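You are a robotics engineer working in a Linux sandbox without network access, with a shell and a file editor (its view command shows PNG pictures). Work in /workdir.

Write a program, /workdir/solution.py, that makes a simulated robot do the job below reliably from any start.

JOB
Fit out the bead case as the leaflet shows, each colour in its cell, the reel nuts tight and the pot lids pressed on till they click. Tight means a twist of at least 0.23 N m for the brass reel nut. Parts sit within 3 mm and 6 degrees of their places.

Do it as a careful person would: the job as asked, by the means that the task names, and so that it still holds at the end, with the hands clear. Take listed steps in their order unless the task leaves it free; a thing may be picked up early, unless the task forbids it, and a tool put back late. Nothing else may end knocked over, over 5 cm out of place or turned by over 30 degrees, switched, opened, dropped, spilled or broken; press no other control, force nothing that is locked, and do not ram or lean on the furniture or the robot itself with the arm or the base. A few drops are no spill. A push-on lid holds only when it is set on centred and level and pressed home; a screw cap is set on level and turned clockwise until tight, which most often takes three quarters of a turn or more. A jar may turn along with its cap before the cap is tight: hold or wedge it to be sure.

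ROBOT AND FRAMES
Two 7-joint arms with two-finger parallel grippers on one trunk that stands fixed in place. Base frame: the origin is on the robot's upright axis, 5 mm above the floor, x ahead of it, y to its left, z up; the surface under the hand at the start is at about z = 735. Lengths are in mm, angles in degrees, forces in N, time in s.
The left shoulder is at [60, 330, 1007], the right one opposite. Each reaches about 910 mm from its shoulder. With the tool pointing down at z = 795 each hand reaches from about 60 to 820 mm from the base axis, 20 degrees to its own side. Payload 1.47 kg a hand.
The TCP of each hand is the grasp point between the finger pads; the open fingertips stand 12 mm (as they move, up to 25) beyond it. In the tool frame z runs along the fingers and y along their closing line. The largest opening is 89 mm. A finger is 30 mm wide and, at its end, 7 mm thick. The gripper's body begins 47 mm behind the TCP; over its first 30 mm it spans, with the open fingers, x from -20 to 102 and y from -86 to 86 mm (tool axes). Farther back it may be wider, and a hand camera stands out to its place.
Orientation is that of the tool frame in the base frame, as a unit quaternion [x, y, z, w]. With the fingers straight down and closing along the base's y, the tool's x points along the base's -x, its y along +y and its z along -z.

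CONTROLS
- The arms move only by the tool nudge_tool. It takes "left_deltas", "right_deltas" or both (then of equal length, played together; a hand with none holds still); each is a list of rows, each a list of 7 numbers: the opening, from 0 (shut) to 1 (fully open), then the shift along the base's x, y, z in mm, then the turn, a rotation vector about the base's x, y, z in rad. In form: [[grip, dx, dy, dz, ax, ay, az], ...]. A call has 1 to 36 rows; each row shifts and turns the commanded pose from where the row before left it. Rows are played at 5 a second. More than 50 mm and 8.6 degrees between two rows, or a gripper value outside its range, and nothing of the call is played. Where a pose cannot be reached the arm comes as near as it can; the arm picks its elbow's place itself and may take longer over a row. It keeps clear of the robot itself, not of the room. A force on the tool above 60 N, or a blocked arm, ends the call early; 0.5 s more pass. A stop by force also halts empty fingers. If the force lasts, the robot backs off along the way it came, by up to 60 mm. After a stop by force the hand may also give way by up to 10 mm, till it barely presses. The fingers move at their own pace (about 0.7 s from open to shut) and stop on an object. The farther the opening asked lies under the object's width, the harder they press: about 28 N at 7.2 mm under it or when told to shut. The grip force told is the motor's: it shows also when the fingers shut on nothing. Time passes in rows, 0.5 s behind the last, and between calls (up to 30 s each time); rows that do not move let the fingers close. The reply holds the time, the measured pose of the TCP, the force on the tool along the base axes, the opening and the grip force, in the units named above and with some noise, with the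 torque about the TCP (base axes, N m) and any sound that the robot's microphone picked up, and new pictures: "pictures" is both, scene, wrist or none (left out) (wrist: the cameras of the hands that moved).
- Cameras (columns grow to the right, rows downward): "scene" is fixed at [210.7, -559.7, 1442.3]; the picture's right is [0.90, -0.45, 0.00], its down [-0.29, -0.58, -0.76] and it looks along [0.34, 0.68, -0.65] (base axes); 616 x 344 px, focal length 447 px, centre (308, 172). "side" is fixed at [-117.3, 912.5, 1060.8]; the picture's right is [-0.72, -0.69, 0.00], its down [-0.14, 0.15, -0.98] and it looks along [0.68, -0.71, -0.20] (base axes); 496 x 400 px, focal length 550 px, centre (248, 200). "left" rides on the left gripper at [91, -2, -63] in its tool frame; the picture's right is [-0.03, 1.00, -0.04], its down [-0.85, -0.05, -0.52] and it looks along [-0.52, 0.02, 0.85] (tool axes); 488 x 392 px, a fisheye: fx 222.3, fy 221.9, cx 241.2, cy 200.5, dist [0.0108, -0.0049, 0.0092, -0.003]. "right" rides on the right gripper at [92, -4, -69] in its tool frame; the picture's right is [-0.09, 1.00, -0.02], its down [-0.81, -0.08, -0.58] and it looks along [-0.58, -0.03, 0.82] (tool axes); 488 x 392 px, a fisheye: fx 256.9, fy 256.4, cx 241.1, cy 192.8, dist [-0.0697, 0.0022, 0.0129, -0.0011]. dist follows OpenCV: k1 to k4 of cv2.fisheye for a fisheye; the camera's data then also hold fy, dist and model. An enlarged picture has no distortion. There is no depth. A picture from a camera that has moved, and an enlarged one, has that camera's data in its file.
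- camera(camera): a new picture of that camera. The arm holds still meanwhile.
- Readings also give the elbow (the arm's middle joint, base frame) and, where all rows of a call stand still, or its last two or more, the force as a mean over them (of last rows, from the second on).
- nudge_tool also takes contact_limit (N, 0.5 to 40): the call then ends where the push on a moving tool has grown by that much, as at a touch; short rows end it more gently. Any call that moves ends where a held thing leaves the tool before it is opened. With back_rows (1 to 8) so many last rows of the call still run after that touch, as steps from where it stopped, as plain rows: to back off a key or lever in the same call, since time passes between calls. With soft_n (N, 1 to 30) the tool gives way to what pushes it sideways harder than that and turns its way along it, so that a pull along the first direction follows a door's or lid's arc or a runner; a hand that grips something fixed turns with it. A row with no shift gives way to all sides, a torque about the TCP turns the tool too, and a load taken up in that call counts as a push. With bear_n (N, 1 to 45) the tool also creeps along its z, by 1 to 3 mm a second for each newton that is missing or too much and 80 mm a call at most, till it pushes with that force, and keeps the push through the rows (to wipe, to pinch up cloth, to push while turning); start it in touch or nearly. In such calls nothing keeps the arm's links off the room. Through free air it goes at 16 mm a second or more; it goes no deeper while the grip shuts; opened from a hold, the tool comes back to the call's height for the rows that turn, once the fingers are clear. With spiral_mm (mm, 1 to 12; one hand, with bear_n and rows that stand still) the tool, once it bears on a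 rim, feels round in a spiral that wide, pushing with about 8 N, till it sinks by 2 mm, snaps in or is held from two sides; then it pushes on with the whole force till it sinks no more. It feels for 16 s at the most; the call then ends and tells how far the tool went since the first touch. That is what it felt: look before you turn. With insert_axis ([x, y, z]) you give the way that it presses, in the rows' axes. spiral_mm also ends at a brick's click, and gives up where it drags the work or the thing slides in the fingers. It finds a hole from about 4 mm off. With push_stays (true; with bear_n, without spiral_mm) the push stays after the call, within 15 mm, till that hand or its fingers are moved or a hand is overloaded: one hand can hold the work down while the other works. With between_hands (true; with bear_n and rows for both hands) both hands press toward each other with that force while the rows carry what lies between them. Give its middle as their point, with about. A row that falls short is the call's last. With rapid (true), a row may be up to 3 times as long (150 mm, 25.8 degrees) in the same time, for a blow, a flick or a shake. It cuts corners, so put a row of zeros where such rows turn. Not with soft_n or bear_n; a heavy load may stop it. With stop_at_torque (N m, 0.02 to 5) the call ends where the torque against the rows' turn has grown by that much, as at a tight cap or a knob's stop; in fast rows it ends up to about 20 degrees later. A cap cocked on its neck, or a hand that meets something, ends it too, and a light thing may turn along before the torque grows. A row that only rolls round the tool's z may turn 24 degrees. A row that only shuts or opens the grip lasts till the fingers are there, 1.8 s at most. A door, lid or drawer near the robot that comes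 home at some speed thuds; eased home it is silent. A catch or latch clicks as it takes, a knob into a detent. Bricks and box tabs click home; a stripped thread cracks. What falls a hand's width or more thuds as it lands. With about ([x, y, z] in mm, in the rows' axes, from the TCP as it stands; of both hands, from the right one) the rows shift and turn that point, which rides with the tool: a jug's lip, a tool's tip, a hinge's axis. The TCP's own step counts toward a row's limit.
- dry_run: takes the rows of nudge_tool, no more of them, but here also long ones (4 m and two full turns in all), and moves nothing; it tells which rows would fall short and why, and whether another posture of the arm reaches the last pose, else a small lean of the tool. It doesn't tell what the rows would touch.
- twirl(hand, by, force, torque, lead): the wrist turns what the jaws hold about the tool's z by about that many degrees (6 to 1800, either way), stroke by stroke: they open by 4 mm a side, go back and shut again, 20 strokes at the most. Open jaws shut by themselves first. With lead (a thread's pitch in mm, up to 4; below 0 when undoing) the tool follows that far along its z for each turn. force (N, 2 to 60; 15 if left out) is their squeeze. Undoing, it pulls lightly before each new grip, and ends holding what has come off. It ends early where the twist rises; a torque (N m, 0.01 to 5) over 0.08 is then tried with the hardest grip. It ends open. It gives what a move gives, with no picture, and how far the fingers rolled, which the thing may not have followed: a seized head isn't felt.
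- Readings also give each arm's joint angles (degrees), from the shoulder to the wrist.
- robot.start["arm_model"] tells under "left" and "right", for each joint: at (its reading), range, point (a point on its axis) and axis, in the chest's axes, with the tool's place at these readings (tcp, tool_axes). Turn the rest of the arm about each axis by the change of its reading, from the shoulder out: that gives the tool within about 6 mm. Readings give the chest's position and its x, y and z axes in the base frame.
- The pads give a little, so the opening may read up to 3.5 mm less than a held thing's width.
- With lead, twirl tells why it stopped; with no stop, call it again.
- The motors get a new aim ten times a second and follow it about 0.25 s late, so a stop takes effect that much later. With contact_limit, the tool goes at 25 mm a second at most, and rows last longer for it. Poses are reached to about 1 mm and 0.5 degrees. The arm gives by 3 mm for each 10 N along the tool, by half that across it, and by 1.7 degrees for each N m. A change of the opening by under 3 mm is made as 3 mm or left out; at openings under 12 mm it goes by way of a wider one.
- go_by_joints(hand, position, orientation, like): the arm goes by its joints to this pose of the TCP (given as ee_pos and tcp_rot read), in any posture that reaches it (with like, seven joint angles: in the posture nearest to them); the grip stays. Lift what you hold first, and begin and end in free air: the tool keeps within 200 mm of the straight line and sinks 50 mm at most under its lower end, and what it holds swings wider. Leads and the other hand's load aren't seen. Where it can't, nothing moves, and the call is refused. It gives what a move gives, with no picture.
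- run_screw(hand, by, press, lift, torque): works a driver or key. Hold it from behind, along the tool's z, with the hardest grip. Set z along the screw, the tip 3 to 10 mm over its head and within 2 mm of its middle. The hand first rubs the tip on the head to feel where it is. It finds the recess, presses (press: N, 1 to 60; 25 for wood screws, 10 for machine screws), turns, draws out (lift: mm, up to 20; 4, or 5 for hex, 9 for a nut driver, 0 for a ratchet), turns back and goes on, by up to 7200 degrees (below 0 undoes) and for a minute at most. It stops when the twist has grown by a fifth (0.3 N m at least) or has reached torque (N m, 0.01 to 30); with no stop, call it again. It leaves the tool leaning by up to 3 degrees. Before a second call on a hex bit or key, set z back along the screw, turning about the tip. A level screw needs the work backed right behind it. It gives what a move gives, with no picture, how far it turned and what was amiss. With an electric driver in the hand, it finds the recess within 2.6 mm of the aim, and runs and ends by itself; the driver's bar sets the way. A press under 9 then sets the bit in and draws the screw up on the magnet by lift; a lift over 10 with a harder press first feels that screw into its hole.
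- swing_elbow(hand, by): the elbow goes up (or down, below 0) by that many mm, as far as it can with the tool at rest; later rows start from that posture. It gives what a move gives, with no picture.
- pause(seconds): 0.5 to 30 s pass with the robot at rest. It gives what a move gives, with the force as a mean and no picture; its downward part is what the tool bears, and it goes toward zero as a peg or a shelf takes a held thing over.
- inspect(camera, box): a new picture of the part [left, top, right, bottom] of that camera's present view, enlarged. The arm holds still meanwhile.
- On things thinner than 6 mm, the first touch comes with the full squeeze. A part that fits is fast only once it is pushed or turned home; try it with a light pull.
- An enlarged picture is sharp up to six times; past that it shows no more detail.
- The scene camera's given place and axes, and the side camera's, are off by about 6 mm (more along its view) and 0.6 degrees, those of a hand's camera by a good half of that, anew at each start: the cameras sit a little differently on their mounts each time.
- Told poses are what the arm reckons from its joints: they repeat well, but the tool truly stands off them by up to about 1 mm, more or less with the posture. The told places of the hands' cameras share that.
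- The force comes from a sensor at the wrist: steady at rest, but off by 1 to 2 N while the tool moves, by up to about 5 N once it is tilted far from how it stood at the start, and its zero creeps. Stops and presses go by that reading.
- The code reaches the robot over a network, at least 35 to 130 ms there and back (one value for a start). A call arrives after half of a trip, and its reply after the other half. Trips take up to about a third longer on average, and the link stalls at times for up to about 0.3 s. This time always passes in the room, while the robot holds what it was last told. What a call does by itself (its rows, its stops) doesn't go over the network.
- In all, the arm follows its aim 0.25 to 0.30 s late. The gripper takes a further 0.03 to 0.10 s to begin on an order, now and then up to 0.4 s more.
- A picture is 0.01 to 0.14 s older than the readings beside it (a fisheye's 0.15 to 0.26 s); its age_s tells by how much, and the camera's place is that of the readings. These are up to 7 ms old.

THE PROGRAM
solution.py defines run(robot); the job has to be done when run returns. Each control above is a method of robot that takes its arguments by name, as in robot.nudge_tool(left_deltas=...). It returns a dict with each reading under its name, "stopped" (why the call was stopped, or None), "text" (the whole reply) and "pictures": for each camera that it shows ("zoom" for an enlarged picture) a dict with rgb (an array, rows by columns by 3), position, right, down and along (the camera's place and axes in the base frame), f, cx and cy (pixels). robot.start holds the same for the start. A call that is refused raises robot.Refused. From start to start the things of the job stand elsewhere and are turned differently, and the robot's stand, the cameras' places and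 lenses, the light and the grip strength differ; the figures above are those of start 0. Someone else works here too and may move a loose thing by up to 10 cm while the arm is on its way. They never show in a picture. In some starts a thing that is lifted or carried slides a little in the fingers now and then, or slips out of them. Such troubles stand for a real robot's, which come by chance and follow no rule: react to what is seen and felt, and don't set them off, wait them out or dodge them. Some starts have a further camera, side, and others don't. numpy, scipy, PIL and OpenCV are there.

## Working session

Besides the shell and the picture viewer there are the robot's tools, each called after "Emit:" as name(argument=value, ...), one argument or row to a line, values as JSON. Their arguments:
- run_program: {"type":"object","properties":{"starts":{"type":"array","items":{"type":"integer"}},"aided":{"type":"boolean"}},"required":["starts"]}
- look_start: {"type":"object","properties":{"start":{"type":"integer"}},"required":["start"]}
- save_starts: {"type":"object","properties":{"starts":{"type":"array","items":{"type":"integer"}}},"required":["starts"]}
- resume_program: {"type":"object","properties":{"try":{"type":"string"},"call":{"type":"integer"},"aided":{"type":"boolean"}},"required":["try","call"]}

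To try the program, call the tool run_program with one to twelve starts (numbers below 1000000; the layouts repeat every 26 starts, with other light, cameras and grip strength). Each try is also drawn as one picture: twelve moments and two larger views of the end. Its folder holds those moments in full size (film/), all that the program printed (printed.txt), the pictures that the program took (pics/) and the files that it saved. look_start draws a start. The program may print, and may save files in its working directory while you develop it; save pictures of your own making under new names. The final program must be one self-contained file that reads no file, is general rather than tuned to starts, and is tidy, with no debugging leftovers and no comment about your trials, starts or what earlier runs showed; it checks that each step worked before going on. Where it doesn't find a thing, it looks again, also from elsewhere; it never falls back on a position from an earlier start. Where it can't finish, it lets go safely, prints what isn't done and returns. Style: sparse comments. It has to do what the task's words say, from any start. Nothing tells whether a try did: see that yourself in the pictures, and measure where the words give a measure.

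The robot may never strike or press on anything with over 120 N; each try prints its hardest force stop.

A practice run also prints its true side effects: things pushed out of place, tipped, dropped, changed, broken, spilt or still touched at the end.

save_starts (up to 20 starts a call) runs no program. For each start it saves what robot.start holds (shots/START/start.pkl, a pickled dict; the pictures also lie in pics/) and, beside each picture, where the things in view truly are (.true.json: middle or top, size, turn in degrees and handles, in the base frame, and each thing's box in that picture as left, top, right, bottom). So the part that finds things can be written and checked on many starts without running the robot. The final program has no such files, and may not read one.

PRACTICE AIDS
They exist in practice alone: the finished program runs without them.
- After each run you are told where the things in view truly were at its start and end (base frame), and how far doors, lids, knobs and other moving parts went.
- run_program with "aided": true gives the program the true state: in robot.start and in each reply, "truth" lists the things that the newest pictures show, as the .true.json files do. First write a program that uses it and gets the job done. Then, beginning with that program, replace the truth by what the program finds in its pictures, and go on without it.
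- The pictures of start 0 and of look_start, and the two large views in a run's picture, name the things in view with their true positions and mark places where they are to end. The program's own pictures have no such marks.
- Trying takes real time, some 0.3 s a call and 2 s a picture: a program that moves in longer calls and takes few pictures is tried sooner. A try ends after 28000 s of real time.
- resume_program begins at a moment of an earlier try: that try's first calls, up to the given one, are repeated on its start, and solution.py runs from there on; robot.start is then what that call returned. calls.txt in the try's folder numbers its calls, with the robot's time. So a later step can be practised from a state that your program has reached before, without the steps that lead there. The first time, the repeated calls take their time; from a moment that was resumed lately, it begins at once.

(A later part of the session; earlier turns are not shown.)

Emit:
run_program(
  starts=[228,229,230,231,232,233,234,235,236,237,238,239],
)

```text
start 228: the program ran to its end; ended at 1719 s after 1211 calls; force stops 0; side effects: none; picture: runs/065_start228/film.png
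truly, at the start (base frame, mm): oak bead case middle [527.0, -37.0, 776.0], turned -68.0 degrees; long divider middle [685.0, 12.0, 764.0], turned -89.0 degrees; short divider middle [677.0, -210.0, 769.0], turned -138.0 degrees; short divider middle [705.0, -240.0, 769.0], turned -138.0 degrees; short divider middle [732.0, -270.0, 769.0], turned -138.0 degrees; orange bead pot middle [550.0, 409.0, 776.0], turned 86.0 degrees; purple bead pot middle [607.0, -372.0, 776.0], turned -119.0 degrees; yellow bead pot middle [427.0, -186.0, 776.0], turned 19.0 degrees; red bead pot middle [450.0, 324.0, 776.0], turned -1.0 degrees; green bead pot middle [665.0, 405.0, 776.0], turned -45.0 degrees; blue bead pot middle [668.0, 182.0, 776.0], turned 4.0 degrees; teal cord reel middle [678.0, 283.0, 766.0], turned -113.0 degrees; pink cord reel middle [438.0, 238.0, 766.0], turned -168.0 degrees; white pot lid middle [414.0, -51.0, 755.0], turned -151.0 degrees; white pot lid middle [343.0, 148.0, 755.0], turned -44.0 degrees; white pot lid middle [491.0, 190.0, 755.0], turned 46.0 degrees
truly, at the end (base frame, mm): oak bead case middle [527.0, -39.0, 776.0], turned -68.0 degrees; long divider middle [527.0, -39.0, 771.0], turned -68.0 degrees; short divider middle [506.0, 13.0, 771.0], turned -158.0 degrees; short divider middle [528.0, -39.0, 771.0], turned -158.0 degrees; short divider middle [548.0, -90.0, 771.0], turned -158.0 degrees; orange bead pot middle [521.0, 49.0, 782.0], turned 33.0 degrees; purple bead pot middle [544.0, -3.0, 782.0], turned -23.0 degrees; yellow bead pot middle [564.0, -54.0, 782.0], turned 100.0 degrees; red bead pot middle [470.0, 29.0, 782.0], turned -24.0 degrees; green bead pot middle [491.0, -23.0, 782.0], turned -158.0 degrees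; blue bead pot middle [511.0, -75.0, 782.0], turned -95.0 degrees; teal cord reel middle [533.0, -127.0, 773.0], turned -135.0 degrees; pink cord reel middle [584.0, -106.0, 773.0], turned 155.0 degrees; white pot lid middle [564.0, -54.0, 806.0], turned 97.0 degrees; white pot lid middle [491.0, -23.0, 806.0], turned 23.0 degrees; white pot lid middle [521.0, 49.0, 806.0], turned 37.0 degrees
Setback: the fingers do not get at the long divider
Setback: the reel does not sit in its place
Setback: the nut is not where it was
The bead case is fitted out.

start 229: the program ran to its end; ended at 1663 s after 1214 calls; force stops 0; side effects: none; picture: runs/065_start229/film.png
truly, at the start (base frame, mm): oak bead case middle [531.0, 119.0, 776.0], turned -75.0 degrees; long divider middle [634.0, 160.0, 768.0], turned -76.0 degrees; short divider middle [684.0, -35.0, 768.0], turned 170.0 degrees; short divider middle [676.0, -79.0, 768.0], turned 170.0 degrees; short divider middle [668.0, -123.0, 768.0], turned 170.0 degrees; orange bead pot middle [701.0, 315.0, 776.0], turned 158.0 degrees; purple bead pot middle [369.0, 133.0, 776.0], turned 140.0 degrees; yellow bead pot middle [466.0, 403.0, 776.0], turned -70.0 degrees; red bead pot middle [650.0, 372.0, 776.0], turned 56.0 degrees; green bead pot middle [317.0, 282.0, 776.0], turned -80.0 degrees; blue bead pot middle [668.0, -229.0, 776.0], turned -131.0 degrees; teal cord reel middle [353.0, 426.0, 765.0], turned 11.0 degrees; pink cord reel middle [709.0, 168.0, 765.0], turned 48.0 degrees; white pot lid middle [273.0, 440.0, 753.0], turned 16.0 degrees; white pot lid middle [702.0, 251.0, 753.0], turned 171.0 degrees; white pot lid middle [568.0, 496.0, 753.0], turned 160.0 degrees
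truly, at the end (base frame, mm): oak bead case middle [532.0, 118.0, 776.0], turned -75.0 degrees; long divider middle [532.0, 118.0, 770.0], turned -75.0 degrees; short divider middle [516.0, 177.0, 770.0], turned -165.0 degrees; short divider middle [532.0, 118.0, 770.0], turned -165.0 degrees; short divider middle [548.0, 59.0, 770.0], turned -165.0 degrees; orange bead pot middle [537.0, 216.0, 783.0], turned 173.0 degrees; purple bead pot middle [553.0, 155.0, 783.0], turned 110.0 degrees; yellow bead pot middle [570.0, 97.0, 783.0], turned -114.0 degrees; red bead pot middle [478.0, 198.0, 783.0], turned 11.0 degrees; green bead pot middle [494.0, 140.0, 783.0], turned -81.0 degrees; blue bead pot middle [510.0, 81.0, 783.0], turned -86.0 degrees; teal cord reel middle [527.0, 20.0, 773.0], turned -33.0 degrees; pink cord reel middle [586.0, 36.0, 773.0], turned 35.0 degrees; white pot lid middle [494.0, 140.0, 809.0], turned 46.0 degrees; white pot lid middle [553.0, 155.0, 809.0], turned -174.0 degrees; white pot lid middle [537.0, 216.0, 809.0], turned 72.0 degrees
Setback: the pot is not in its place
Setback: the case is not where it was
The bead case is fitted out.

start 230: the program ran to its end; ended at 1562 s after 1109 calls; force stops 0; side effects: none; picture: runs/065_start230/film.png
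truly, at the start (base frame, mm): oak bead case middle [524.0, 70.0, 762.0], turned 89.0 degrees; long divider middle [655.0, 90.0, 754.0], turned -90.0 degrees; short divider middle [635.0, -90.0, 749.0], turned -175.0 degrees; short divider middle [647.0, -154.0, 754.0], turned -172.0 degrees; short divider middle [653.0, -196.0, 754.0], turned -172.0 degrees; orange bead pot middle [489.0, 314.0, 761.0], turned -36.0 degrees; purple bead pot middle [406.0, 493.0, 761.0], turned -165.0 degrees; yellow bead pot middle [661.0, 474.0, 761.0], turned -173.0 degrees; red bead pot middle [641.0, 376.0, 761.0], turned -156.0 degrees; blue bead pot middle [618.0, 265.0, 761.0], turned -173.0 degrees; green bead pot middle [742.0, 20.0, 761.0], turned -58.0 degrees; pink cord reel middle [435.0, -127.0, 751.0], turned -51.0 degrees; teal cord reel middle [517.0, -267.0, 751.0], turned 155.0 degrees; white pot lid middle [421.0, 306.0, 740.0], turned -14.0 degrees; white pot lid middle [595.0, 470.0, 740.0], turned 32.0 degrees; white pot lid middle [389.0, 128.0, 740.0], turned -132.0 degrees
truly, at the end (base frame, mm): oak bead case middle [522.0, 71.0, 762.0], turned 89.0 degrees; long divider middle [522.0, 71.0, 756.0], turned -91.0 degrees; short divider middle [521.0, 13.0, 756.0], turned 179.0 degrees; short divider middle [522.0, 71.0, 756.0], turned 179.0 degrees; short divider middle [523.0, 130.0, 756.0], turned 179.0 degrees; orange bead pot middle [490.0, -16.0, 768.0], turned -97.0 degrees; purple bead pot middle [493.0, 42.0, 768.0], turned 120.0 degrees; yellow bead pot middle [492.0, 102.0, 768.0], turned 110.0 degrees; red bead pot middle [550.0, -16.0, 768.0], turned -112.0 degrees; blue bead pot middle [551.0, 42.0, 768.0], turned 142.0 degrees;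 green bead pot middle [551.0, 99.0, 768.0], turned -60.0 degrees; pink cord reel middle [551.0, 158.0, 758.0], turned -36.0 degrees; teal cord reel middle [494.0, 159.0, 758.0], turned -178.0 degrees; white pot lid middle [551.0, 99.0, 793.0], turned 30.0 degrees; white pot lid middle [550.0, -16.0, 793.0], turned -29.0 degrees; white pot lid middle [492.0, 102.0, 793.0], turned -148.0 degrees
The bead case is fitted out.

start 231: the program ran to its end; ended at 1966 s after 1347 calls; force stops 0; side effects: none; picture: runs/065_start231/film.png
truly, at the start (base frame, mm): oak bead case middle [633.0, -1.0, 762.0], turned -67.0 degrees; long divider middle [809.0, 61.0, 754.0], turned -73.0 degrees; short divider middle [748.0, -132.0, 754.0], turned -161.0 degrees; short divider middle [762.0, -173.0, 754.0], turned -161.0 degrees; short divider middle [775.0, -214.0, 754.0], turned -161.0 degrees; orange bead pot middle [537.0, 296.0, 761.0], turned -44.0 degrees; purple bead pot middle [597.0, 371.0, 761.0], turned 1.0 degrees; yellow bead pot middle [459.0, 319.0, 761.0], turned -96.0 degrees; red bead pot middle [788.0, -305.0, 761.0], turned -151.0 degrees; blue bead pot middle [660.0, 433.0, 761.0], turned -72.0 degrees; green bead pot middle [586.0, -315.0, 761.0], turned -99.0 degrees; pink cord reel middle [699.0, 347.0, 751.0], turned -134.0 degrees; teal cord reel middle [474.0, 53.0, 751.0], turned -175.0 degrees; white pot lid middle [444.0, 426.0, 739.0], turned -87.0 degrees; white pot lid middle [704.0, 224.0, 739.0], turned 99.0 degrees; white pot lid middle [762.0, 346.0, 739.0], turned -5.0 degrees
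truly, at the end (base frame, mm): oak bead case middle [632.0, 0.0, 762.0], turned -68.0 degrees; long divider middle [632.0, 0.0, 756.0], turned -68.0 degrees; short divider middle [610.0, 55.0, 756.0], turned -158.0 degrees; short divider middle [632.0, 0.0, 756.0], turned -158.0 degrees; short divider middle [655.0, -56.0, 756.0], turned -158.0 degrees; orange bead pot middle [626.0, 93.0, 768.0], turned -82.0 degrees; purple bead pot middle [649.0, 38.0, 768.0], turned -37.0 degrees; yellow bead pot middle [671.0, -16.0, 768.0], turned -134.0 degrees; red bead pot middle [571.0, 71.0, 768.0], turned -80.0 degrees; blue bead pot middle [593.0, 17.0, 768.0], turned -105.0 degrees; green bead pot middle [616.0, -39.0, 768.0], turned -33.0 degrees; pink cord reel middle [638.0, -95.0, 758.0], turned -157.0 degrees; teal cord reel middle [694.0, -72.0, 758.0], turned 160.0 degrees; white pot lid middle [571.0, 71.0, 794.0], turned -124.0 degrees; white pot lid middle [649.0, 38.0, 794.0], turned 91.0 degrees; white pot lid middle [626.0, 93.0, 794.0], turned -28.0 degrees
Setback: the nut is not where it was
Setback: the nut has slipped out of the fingers
Setback: the pot has slipped out of the fingers
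Setback: the pot has slipped out of the fingers
The bead case is fitted out.

start 232: the program ran to its end; ended at 1802 s after 1276 calls; force stops 0; side effects: none; picture: runs/065_start232/film.png
truly, at the start (base frame, mm): oak bead case middle [547.0, 38.0, 765.0], turned -104.0 degrees; long divider middle [666.0, 17.0, 757.0], turned -99.0 degrees; short divider middle [641.0, -175.0, 757.0], turned 169.0 degrees; short divider middle [633.0, -217.0, 757.0], turned 169.0 degrees; short divider middle [625.0, -260.0, 757.0], turned 169.0 degrees; blue bead pot middle [826.0, 140.0, 764.0], turned -39.0 degrees; orange bead pot middle [529.0, 212.0, 764.0], turned 76.0 degrees; yellow bead pot middle [646.0, 235.0, 764.0], turned -151.0 degrees; purple bead pot middle [753.0, 150.0, 764.0], turned -50.0 degrees; red bead pot middle [417.0, -126.0, 764.0], turned -38.0 degrees; green bead pot middle [725.0, 314.0, 764.0], turned 68.0 degrees; teal cord reel middle [852.0, 409.0, 754.0], turned 64.0 degrees; pink cord reel middle [349.0, -303.0, 754.0], turned -134.0 degrees; white pot lid middle [541.0, 354.0, 742.0], turned 154.0 degrees; white pot lid middle [433.0, -292.0, 742.0], turned 80.0 degrees; white pot lid middle [406.0, -51.0, 742.0], turned -92.0 degrees
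truly, at the end (base frame, mm): oak bead case middle [547.0, 39.0, 765.0], turned -104.0 degrees; long divider middle [547.0, 39.0, 759.0], turned -104.0 degrees; short divider middle [562.0, 97.0, 759.0], turned 166.0 degrees; short divider middle [547.0, 39.0, 759.0], turned 166.0 degrees; short divider middle [533.0, -19.0, 759.0], turned 166.0 degrees; blue bead pot middle [597.0, 120.0, 771.0], turned -85.0 degrees; orange bead pot middle [583.0, 60.0, 771.0], turned 92.0 degrees; yellow bead pot middle [567.0, 4.0, 771.0], turned 164.0 degrees; purple bead pot middle [539.0, 133.0, 771.0], turned -109.0 degrees; red bead pot middle [526.0, 77.0, 771.0], turned -52.0 degrees; green bead pot middle [510.0, 18.0, 771.0], turned 100.0 degrees; teal cord reel middle [496.0, -40.0, 761.0], turned 50.0 degrees; pink cord reel middle [554.0, -55.0, 761.0], turned -104.0 degrees; white pot lid middle [597.0, 120.0, 797.0], turned 86.0 degrees; white pot lid middle [526.0, 77.0, 797.0], turned 95.0 degrees; white pot lid middle [567.0, 4.0, 797.0], turned -121.0 degrees
Setback: the nut has slipped out of the fingers
Setback: the lid has shifted in the fingers
Setback: the lid is not where it was
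The bead case is fitted out.

start 233: the program ran to its end; ended at 1584 s after 1098 calls; force stops 0; side effects: none; picture: runs/065_start233/film.png
truly, at the start (base frame, mm): oak bead case middle [554.0, 72.0, 765.0], turned -91.0 degrees; long divider middle [724.0, 49.0, 758.0], turned -90.0 degrees; short divider middle [715.0, -149.0, 758.0], turned 178.0 degrees; short divider middle [713.0, -193.0, 758.0], turned 178.0 degrees; short divider middle [711.0, -237.0, 758.0], turned 178.0 degrees; green bead pot middle [465.0, -145.0, 765.0], turned -47.0 degrees; red bead pot middle [801.0, 76.0, 765.0], turned -11.0 degrees; yellow bead pot middle [626.0, 435.0, 765.0], turned -113.0 degrees; orange bead pot middle [460.0, 304.0, 765.0], turned -160.0 degrees; blue bead pot middle [772.0, 418.0, 765.0], turned 18.0 degrees; purple bead pot middle [573.0, -178.0, 765.0], turned -105.0 degrees; teal cord reel middle [559.0, 249.0, 754.0], turned 36.0 degrees; pink cord reel middle [740.0, 251.0, 754.0], turned 109.0 degrees; white pot lid middle [436.0, 402.0, 742.0], turned 122.0 degrees; white pot lid middle [441.0, 195.0, 742.0], turned 56.0 degrees; white pot lid middle [636.0, 257.0, 742.0], turned -138.0 degrees
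truly, at the end (base frame, mm): oak bead case middle [554.0, 72.0, 765.0], turned -91.0 degrees; long divider middle [554.0, 72.0, 760.0], turned -91.0 degrees; short divider middle [555.0, 134.0, 760.0], turned 179.0 degrees; short divider middle [554.0, 72.0, 760.0], turned 179.0 degrees; short divider middle [553.0, 11.0, 760.0], turned 179.0 degrees; green bead pot middle [586.0, 164.0, 772.0], turned -48.0 degrees; red bead pot middle [585.0, 102.0, 772.0], turned 92.0 degrees; yellow bead pot middle [583.0, 41.0, 772.0], turned -175.0 degrees; orange bead pot middle [525.0, 165.0, 772.0], turned 154.0 degrees; blue bead pot middle [523.0, 104.0, 772.0], turned 61.0 degrees; purple bead pot middle [523.0, 42.0, 772.0], turned -77.0 degrees; teal cord reel middle [520.0, -19.0, 762.0], turned 65.0 degrees; pink cord reel middle [582.0, -21.0, 762.0], turned 123.0 degrees; white pot lid middle [586.0, 164.0, 798.0], turned 90.0 degrees; white pot lid middle [583.0, 41.0, 798.0], turned -66.0 degrees; white pot lid middle [585.0, 102.0, 798.0], turned 130.0 degrees
The bead case is fitted out.

start 234: the program ran to its end; ended at 1533 s after 1138 calls; force stops 0; side effects: none; picture: runs/065_start234/film.png
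truly, at the start (base frame, mm): oak bead case middle [513.0, 104.0, 762.0], turned 93.0 degrees; long divider middle [662.0, 92.0, 755.0], turned -56.0 degrees; short divider middle [644.0, -83.0, 755.0], turned -160.0 degrees; short divider middle [658.0, -121.0, 755.0], turned -160.0 degrees; short divider middle [672.0, -160.0, 755.0], turned -160.0 degrees; orange bead pot middle [438.0, 343.0, 762.0], turned -26.0 degrees; green bead pot middle [520.0, -80.0, 762.0], turned 6.0 degrees; yellow bead pot middle [409.0, 526.0, 762.0], turned 175.0 degrees; blue bead pot middle [537.0, 514.0, 762.0], turned -178.0 degrees; purple bead pot middle [706.0, 487.0, 762.0], turned -169.0 degrees; red bead pot middle [655.0, 261.0, 762.0], turned -27.0 degrees; pink cord reel middle [438.0, -78.0, 752.0], turned 13.0 degrees; teal cord reel middle [585.0, 356.0, 752.0], turned -131.0 degrees; white pot lid middle [652.0, 389.0, 741.0], turned 96.0 degrees; white pot lid middle [338.0, 338.0, 741.0], turned -37.0 degrees; white pot lid middle [516.0, 432.0, 741.0], turned 85.0 degrees
truly, at the end (base frame, mm): oak bead case middle [514.0, 104.0, 762.0], turned 93.0 degrees; long divider middle [514.0, 104.0, 757.0], turned -87.0 degrees; short divider middle [517.0, 48.0, 757.0], turned -177.0 degrees; short divider middle [514.0, 104.0, 757.0], turned -177.0 degrees; short divider middle [511.0, 161.0, 757.0], turned -177.0 degrees; orange bead pot middle [489.0, 18.0, 769.0], turned -83.0 degrees; green bead pot middle [487.0, 75.0, 769.0], turned -6.0 degrees; yellow bead pot middle [484.0, 131.0, 769.0], turned 72.0 degrees; blue bead pot middle [546.0, 22.0, 769.0], turned 126.0 degrees; purple bead pot middle [543.0, 78.0, 769.0], turned 133.0 degrees; red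 bead pot middle [539.0, 133.0, 769.0], turned -24.0 degrees; pink cord reel middle [538.0, 191.0, 759.0], turned 45.0 degrees; teal cord reel middle [482.0, 188.0, 759.0], turned -162.0 degrees; white pot lid middle [539.0, 133.0, 793.0], turned 83.0 degrees; white pot lid middle [543.0, 78.0, 793.0], turned -79.0 degrees; white pot lid middle [546.0, 22.0, 793.0], turned 117.0 degrees
The bead case is fitted out.

start 235: the program ran to its end; ended at 1675 s after 1234 calls; force stops 0; side effects: none; picture: runs/065_start235/film.png
truly, at the start (base frame, mm): oak bead case middle [568.0, 140.0, 769.0], turned -61.0 degrees; long divider middle [720.0, 82.0, 757.0], turned -83.0 degrees; short divider middle [753.0, -89.0, 762.0], turned -151.0 degrees; short divider middle [772.0, -123.0, 762.0], turned -151.0 degrees; short divider middle [791.0, -158.0, 762.0], turned -151.0 degrees; blue bead pot middle [351.0, 475.0, 769.0], turned -70.0 degrees; orange bead pot middle [567.0, 393.0, 769.0], turned -130.0 degrees; yellow bead pot middle [529.0, -189.0, 769.0], turned 21.0 degrees; purple bead pot middle [496.0, 275.0, 769.0], turned 77.0 degrees; red bead pot middle [416.0, 241.0, 769.0], turned 94.0 degrees; green bead pot middle [664.0, -264.0, 769.0], turned -49.0 degrees; teal cord reel middle [653.0, 496.0, 759.0], turned 158.0 degrees; pink cord reel middle [405.0, 152.0, 759.0], turned -152.0 degrees; white pot lid middle [408.0, 334.0, 748.0], turned 121.0 degrees; white pot lid middle [682.0, 302.0, 748.0], turned -133.0 degrees; white pot lid middle [478.0, 473.0, 748.0], turned -66.0 degrees
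truly, at the end (base frame, mm): oak bead case middle [569.0, 140.0, 769.0], turned -61.0 degrees; long divider middle [569.0, 140.0, 764.0], turned -61.0 degrees; short divider middle [543.0, 188.0, 764.0], turned -151.0 degrees; short divider middle [569.0, 140.0, 764.0], turned -151.0 degrees; short divider middle [596.0, 92.0, 764.0], turned -151.0 degrees; blue bead pot middle [554.0, 226.0, 775.0], turned -132.0 degrees; orange bead pot middle [579.0, 177.0, 775.0], turned -162.0 degrees; yellow bead pot middle [606.0, 130.0, 775.0], turned 19.0 degrees; purple bead pot middle [506.0, 199.0, 775.0], turned 121.0 degrees; red bead pot middle [532.0, 152.0, 775.0], turned 92.0 degrees; green bead pot middle [559.0, 103.0, 775.0], turned 25.0 degrees; teal cord reel middle [586.0, 55.0, 766.0], turned 113.0 degrees; pink cord reel middle [633.0, 81.0, 766.0], turned -122.0 degrees; white pot lid middle [554.0, 226.0, 799.0], turned 106.0 degrees; white pot lid middle [579.0, 177.0, 799.0], turned -119.0 degrees; white pot lid middle [532.0, 152.0, 799.0], turned -96.0 degrees
Setback: the short divider has shifted in the fingers
Setback: the short divider is not where it was
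The bead case is fitted out.

start 236: the program ran to its end; ended at 1508 s after 1054 calls; force stops 0; side effects: none; picture: runs/065_start236/film.png
truly, at the start (base frame, mm): oak bead case middle [508.0, 30.0, 775.0], turned -81.0 degrees; long divider middle [635.0, 82.0, 767.0], turned -79.0 degrees; short divider middle [649.0, -141.0, 767.0], turned -163.0 degrees; short divider middle [662.0, -183.0, 767.0], turned -163.0 degrees; short divider middle [674.0, -224.0, 767.0], turned -163.0 degrees; orange bead pot middle [528.0, 272.0, 774.0], turned -51.0 degrees; purple bead pot middle [300.0, 424.0, 774.0], turned 121.0 degrees; yellow bead pot middle [435.0, 323.0, 774.0], turned -56.0 degrees; red bead pot middle [727.0, 68.0, 774.0], turned 100.0 degrees; blue bead pot middle [607.0, 337.0, 774.0], turned -2.0 degrees; green bead pot middle [371.0, 72.0, 774.0], turned 50.0 degrees; pink cord reel middle [737.0, -79.0, 764.0], turned -53.0 degrees; teal cord reel middle [416.0, 241.0, 764.0], turned -50.0 degrees; white pot lid middle [726.0, 351.0, 752.0], turned 77.0 degrees; white pot lid middle [337.0, 241.0, 752.0], turned -99.0 degrees; white pot lid middle [430.0, 422.0, 752.0], turned 121.0 degrees
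truly, at the end (base frame, mm): oak bead case middle [507.0, 30.0, 775.0], turned -81.0 degrees; long divider middle [508.0, 31.0, 769.0], turned -81.0 degrees; short divider middle [498.0, 90.0, 769.0], turned -171.0 degrees; short divider middle [507.0, 31.0, 769.0], turned -171.0 degrees; short divider middle [517.0, -29.0, 769.0], turned -171.0 degrees; orange bead pot middle [522.0, 124.0, 782.0], turned -103.0 degrees; purple bead pot middle [532.0, 65.0, 782.0], turned 55.0 degrees; yellow bead pot middle [541.0, 7.0, 782.0], turned -92.0 degrees; red bead pot middle [462.0, 115.0, 782.0], turned 109.0 degrees; blue bead pot middle [473.0, 55.0, 782.0], turned -39.0 degrees; green bead pot middle [482.0, -4.0, 782.0], turned -47.0 degrees; pink cord reel middle [492.0, -64.0, 771.0], turned -72.0 degrees; teal cord reel middle [551.0, -54.0, 771.0], turned -72.0 degrees; white pot lid middle [522.0, 124.0, 807.0], turned -69.0 degrees; white pot lid middle [532.0, 65.0, 807.0], turned -120.0 degrees; white pot lid middle [462.0, 115.0, 807.0], turned 10.0 degrees
The bead case is fitted out.

start 237: the program ran to its end; ended at 1557 s after 1191 calls; force stops 0; side effects: none; picture: runs/065_start237/film.png
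truly, at the start (base frame, mm): oak bead case middle [527.0, -192.0, 760.0], turned -118.0 degrees; long divider middle [666.0, -218.0, 748.0], turned -105.0 degrees; short divider middle [605.0, -393.0, 753.0], turned 157.0 degrees; short divider middle [588.0, -432.0, 753.0], turned 157.0 degrees; short divider middle [572.0, -471.0, 753.0], turned 157.0 degrees; purple bead pot middle [702.0, 192.0, 760.0], turned 3.0 degrees; green bead pot middle [733.0, -26.0, 760.0], turned 135.0 degrees; yellow bead pot middle [528.0, -549.0, 760.0], turned -104.0 degrees; orange bead pot middle [632.0, 94.0, 760.0], turned 57.0 degrees; red bead pot middle [382.0, -454.0, 760.0], turned -133.0 degrees; blue bead pot middle [709.0, 60.0, 760.0], turned -139.0 degrees; teal cord reel middle [500.0, 106.0, 750.0], turned 41.0 degrees; pink cord reel middle [489.0, 6.0, 750.0], turned -77.0 degrees; white pot lid middle [595.0, 195.0, 738.0], turned -126.0 degrees; white pot lid middle [367.0, -157.0, 738.0], turned 86.0 degrees; white pot lid middle [431.0, 247.0, 738.0], turned 34.0 degrees
truly, at the end (base frame, mm): oak bead case middle [525.0, -192.0, 760.0], turned -118.0 degrees; long divider middle [526.0, -192.0, 755.0], turned -118.0 degrees; short divider middle [553.0, -141.0, 755.0], turned 152.0 degrees; short divider middle [526.0, -192.0, 755.0], turned 152.0 degrees; short divider middle [498.0, -244.0, 755.0], turned 152.0 degrees; purple bead pot middle [593.0, -129.0, 767.0], turned -86.0 degrees; green bead pot middle [565.0, -181.0, 767.0], turned 121.0 degrees; yellow bead pot middle [536.0, -233.0, 767.0], turned -57.0 degrees; orange bead pot middle [541.0, -101.0, 767.0], turned 103.0 degrees; red bead pot middle [513.0, -153.0, 767.0], turned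 -102.0 degrees; blue bead pot middle [484.0, -205.0, 767.0], turned -152.0 degrees; teal cord reel middle [458.0, -256.0, 757.0], turned -18.0 degrees; pink cord reel middle [509.0, -284.0, 757.0], turned -136.0 degrees; white pot lid middle [593.0, -129.0, 792.0], turned -81.0 degrees; white pot lid middle [565.0, -181.0, 792.0], turned 73.0 degrees; white pot lid middle [541.0, -101.0, 792.0], turned 36.0 degrees
The bead case is fitted out.

start 238: the program ran to its end; ended at 1577 s after 1049 calls; force stops 0; side effects: none; picture: runs/065_start238/film.png
truly, at the start (base frame, mm): oak bead case middle [501.0, -44.0, 761.0], turned -100.0 degrees; long divider middle [693.0, 56.0, 753.0], turned -91.0 degrees; short divider middle [637.0, -259.0, 753.0], turned -149.0 degrees; short divider middle [659.0, -298.0, 753.0], turned -149.0 degrees; short divider middle [682.0, -336.0, 753.0], turned -149.0 degrees; purple bead pot middle [748.0, 165.0, 761.0], turned 68.0 degrees; green bead pot middle [540.0, 343.0, 761.0], turned 169.0 degrees; yellow bead pot middle [759.0, 80.0, 761.0], turned -61.0 degrees; orange bead pot middle [539.0, -228.0, 761.0], turned -17.0 degrees; red bead pot middle [631.0, 325.0, 761.0], turned 80.0 degrees; blue bead pot middle [417.0, 151.0, 761.0], turned 108.0 degrees; teal cord reel middle [759.0, -79.0, 750.0], turned -65.0 degrees; pink cord reel middle [531.0, -338.0, 750.0], turned -124.0 degrees; white pot lid middle [726.0, -192.0, 738.0], turned -171.0 degrees; white pot lid middle [616.0, 206.0, 738.0], turned 74.0 degrees; white pot lid middle [584.0, 124.0, 738.0], turned -66.0 degrees
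truly, at the end (base frame, mm): oak bead case middle [501.0, -44.0, 761.0], turned -100.0 degrees; long divider middle [501.0, -44.0, 756.0], turned -100.0 degrees; short divider middle [511.0, 17.0, 756.0], turned 170.0 degrees; short divider middle [501.0, -44.0, 756.0], turned 170.0 degrees; short divider middle [490.0, -105.0, 756.0], turned 170.0 degrees; purple bead pot middle [547.0, 41.0, 768.0], turned 13.0 degrees; green bead pot middle [537.0, -19.0, 768.0], turned 113.0 degrees; yellow bead pot middle [526.0, -80.0, 768.0], turned -116.0 degrees; orange bead pot middle [486.0, 52.0, 768.0], turned -57.0 degrees; red bead pot middle [475.0, -7.0, 768.0], turned 24.0 degrees; blue bead pot middle [465.0, -69.0, 768.0], turned 84.0 degrees; teal cord reel middle [455.0, -130.0, 758.0], turned -59.0 degrees; pink cord reel middle [514.0, -140.0, 758.0], turned -60.0 degrees; white pot lid middle [465.0, -69.0, 794.0], turned 164.0 degrees; white pot lid middle [547.0, 41.0, 794.0], turned 34.0 degrees; white pot lid middle [537.0, -19.0, 794.0], turned -90.0 degrees
The bead case is fitted out.

start 239: the program ran to its end; ended at 1623 s after 1139 calls; force stops 0; side effects: none; picture: runs/065_start239/film.png
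truly, at the start (base frame, mm): oak bead case middle [600.0, -57.0, 770.0], turned -99.0 degrees; long divider middle [711.0, -81.0, 763.0], turned -93.0 degrees; short divider middle [682.0, -241.0, 763.0], turned 173.0 degrees; short divider middle [677.0, -281.0, 763.0], turned -7.0 degrees; short divider middle [672.0, -321.0, 763.0], turned 173.0 degrees; orange bead pot middle [469.0, -106.0, 770.0], turned -13.0 degrees; purple bead pot middle [526.0, 99.0, 770.0], turned 104.0 degrees; yellow bead pot middle [423.0, 207.0, 770.0], turned 37.0 degrees; red bead pot middle [609.0, 258.0, 770.0], turned 173.0 degrees; blue bead pot middle [503.0, 269.0, 770.0], turned -109.0 degrees; green bead pot middle [789.0, 3.0, 770.0], turned -170.0 degrees; pink cord reel middle [481.0, -391.0, 760.0], turned 18.0 degrees; teal cord reel middle [485.0, 44.0, 760.0], turned -173.0 degrees; white pot lid middle [667.0, 143.0, 749.0], turned 10.0 degrees; white pot lid middle [656.0, 218.0, 749.0], turned 76.0 degrees; white pot lid middle [493.0, 167.0, 749.0], turned -44.0 degrees
truly, at the end (base frame, mm): oak bead case middle [598.0, -58.0, 770.0], turned -100.0 degrees; long divider middle [598.0, -58.0, 765.0], turned -100.0 degrees; short divider middle [607.0, -3.0, 765.0], turned 170.0 degrees; short divider middle [598.0, -58.0, 765.0], turned -10.0 degrees; short divider middle [589.0, -113.0, 765.0], turned 170.0 degrees; orange bead pot middle [639.0, 19.0, 776.0], turned 7.0 degrees; purple bead pot middle [629.0, -35.0, 776.0], turned 170.0 degrees; yellow bead pot middle [620.0, -90.0, 776.0], turned 43.0 degrees; red bead pot middle [585.0, 29.0, 776.0], turned 117.0 degrees; blue bead pot middle [575.0, -25.0, 776.0], turned -150.0 degrees; green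 bead pot middle [566.0, -81.0, 776.0], turned -179.0 degrees; pink cord reel middle [557.0, -136.0, 767.0], turned 53.0 degrees; teal cord reel middle [611.0, -145.0, 767.0], turned 160.0 degrees; white pot lid middle [629.0, -35.0, 800.0], turned 1.0 degrees; white pot lid middle [639.0, 19.0, 800.0], turned 37.0 degrees; white pot lid middle [566.0, -81.0, 800.0], turned -84.0 degrees
Setback: the nut is not where it was
The bead case is fitted out.
```

```bash
cd /workdir && python tmp/leaf2.py $(cd runs; ls -d 065_*) && cmp solution.py runs/065_start239/solution.py && echo same
```

```text
same
```

View /workdir/tmp/check.png

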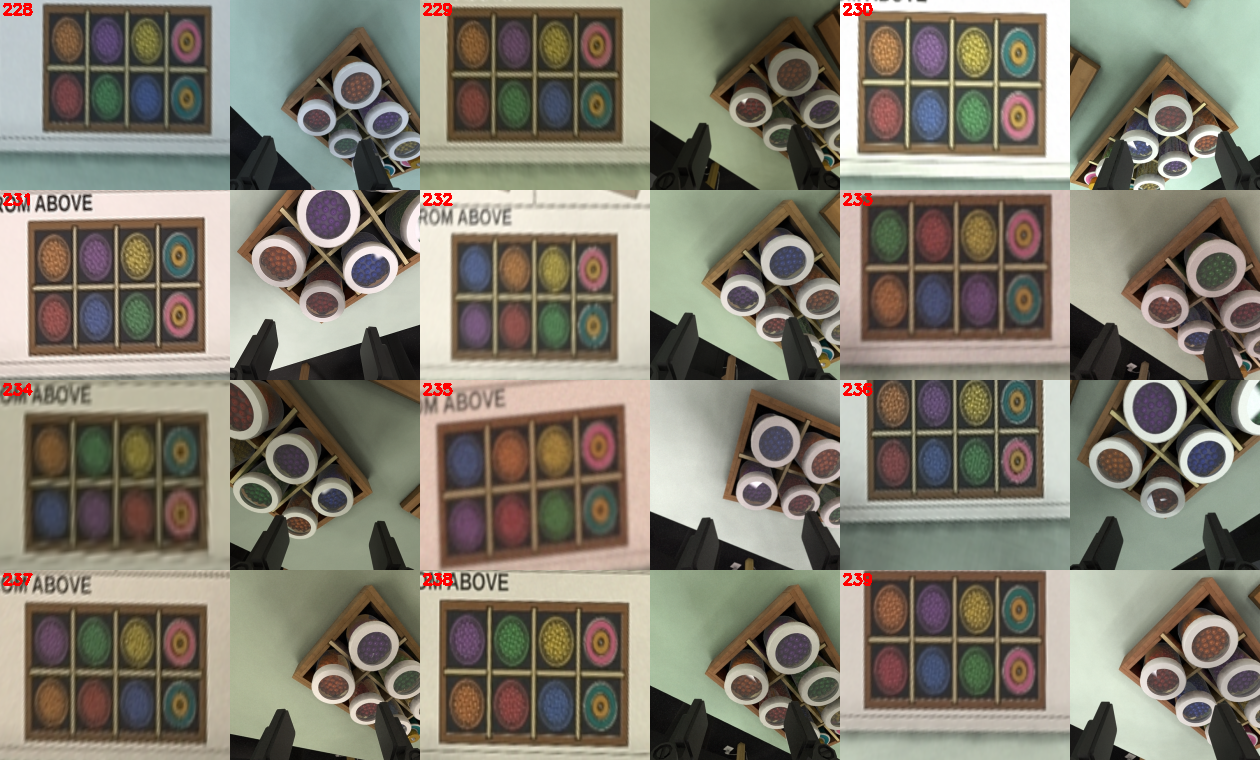

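View /workdir/runs/065_start229/film.png

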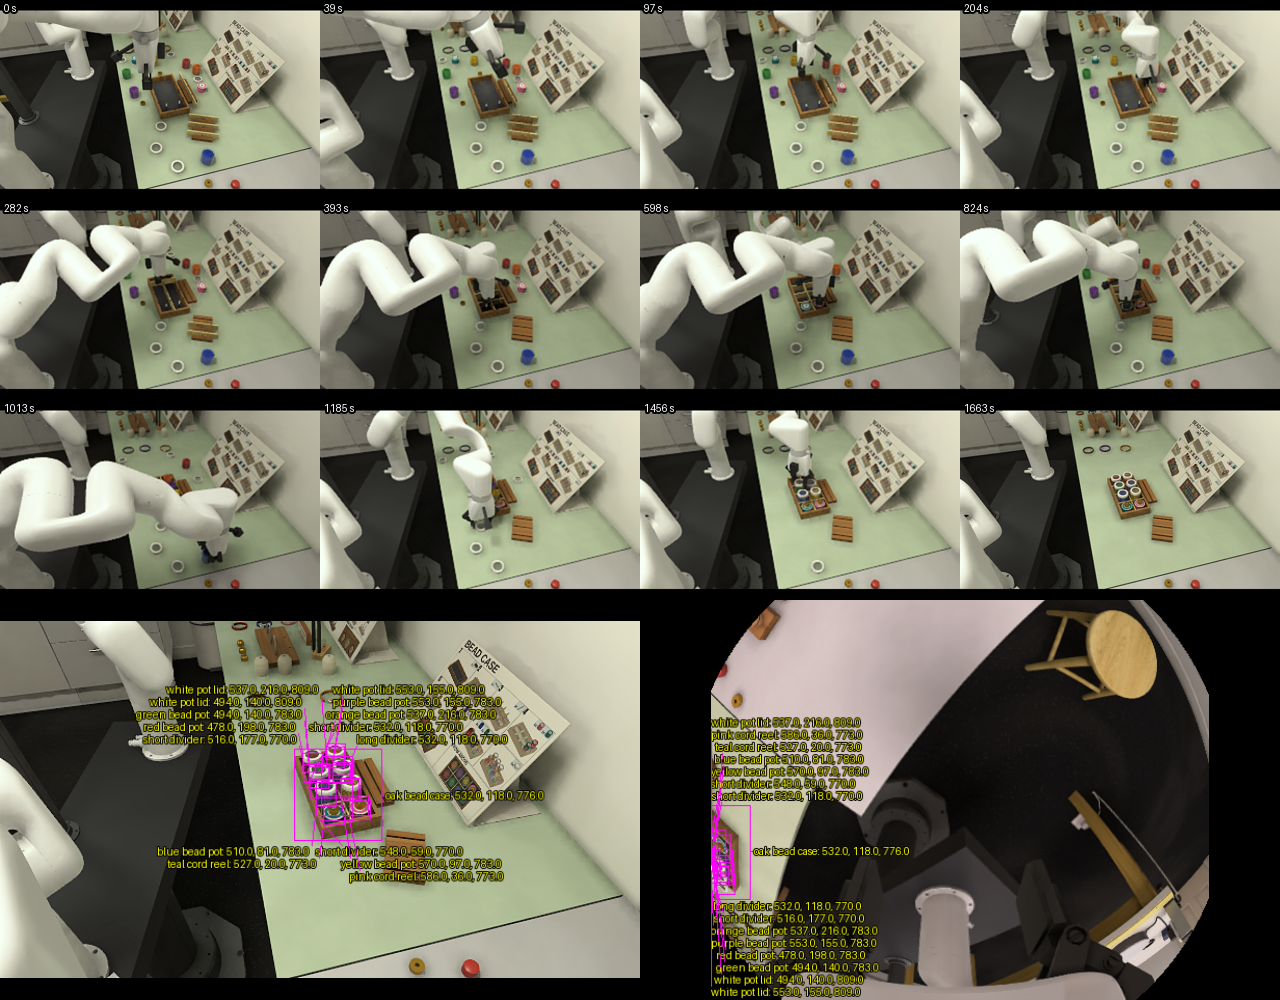

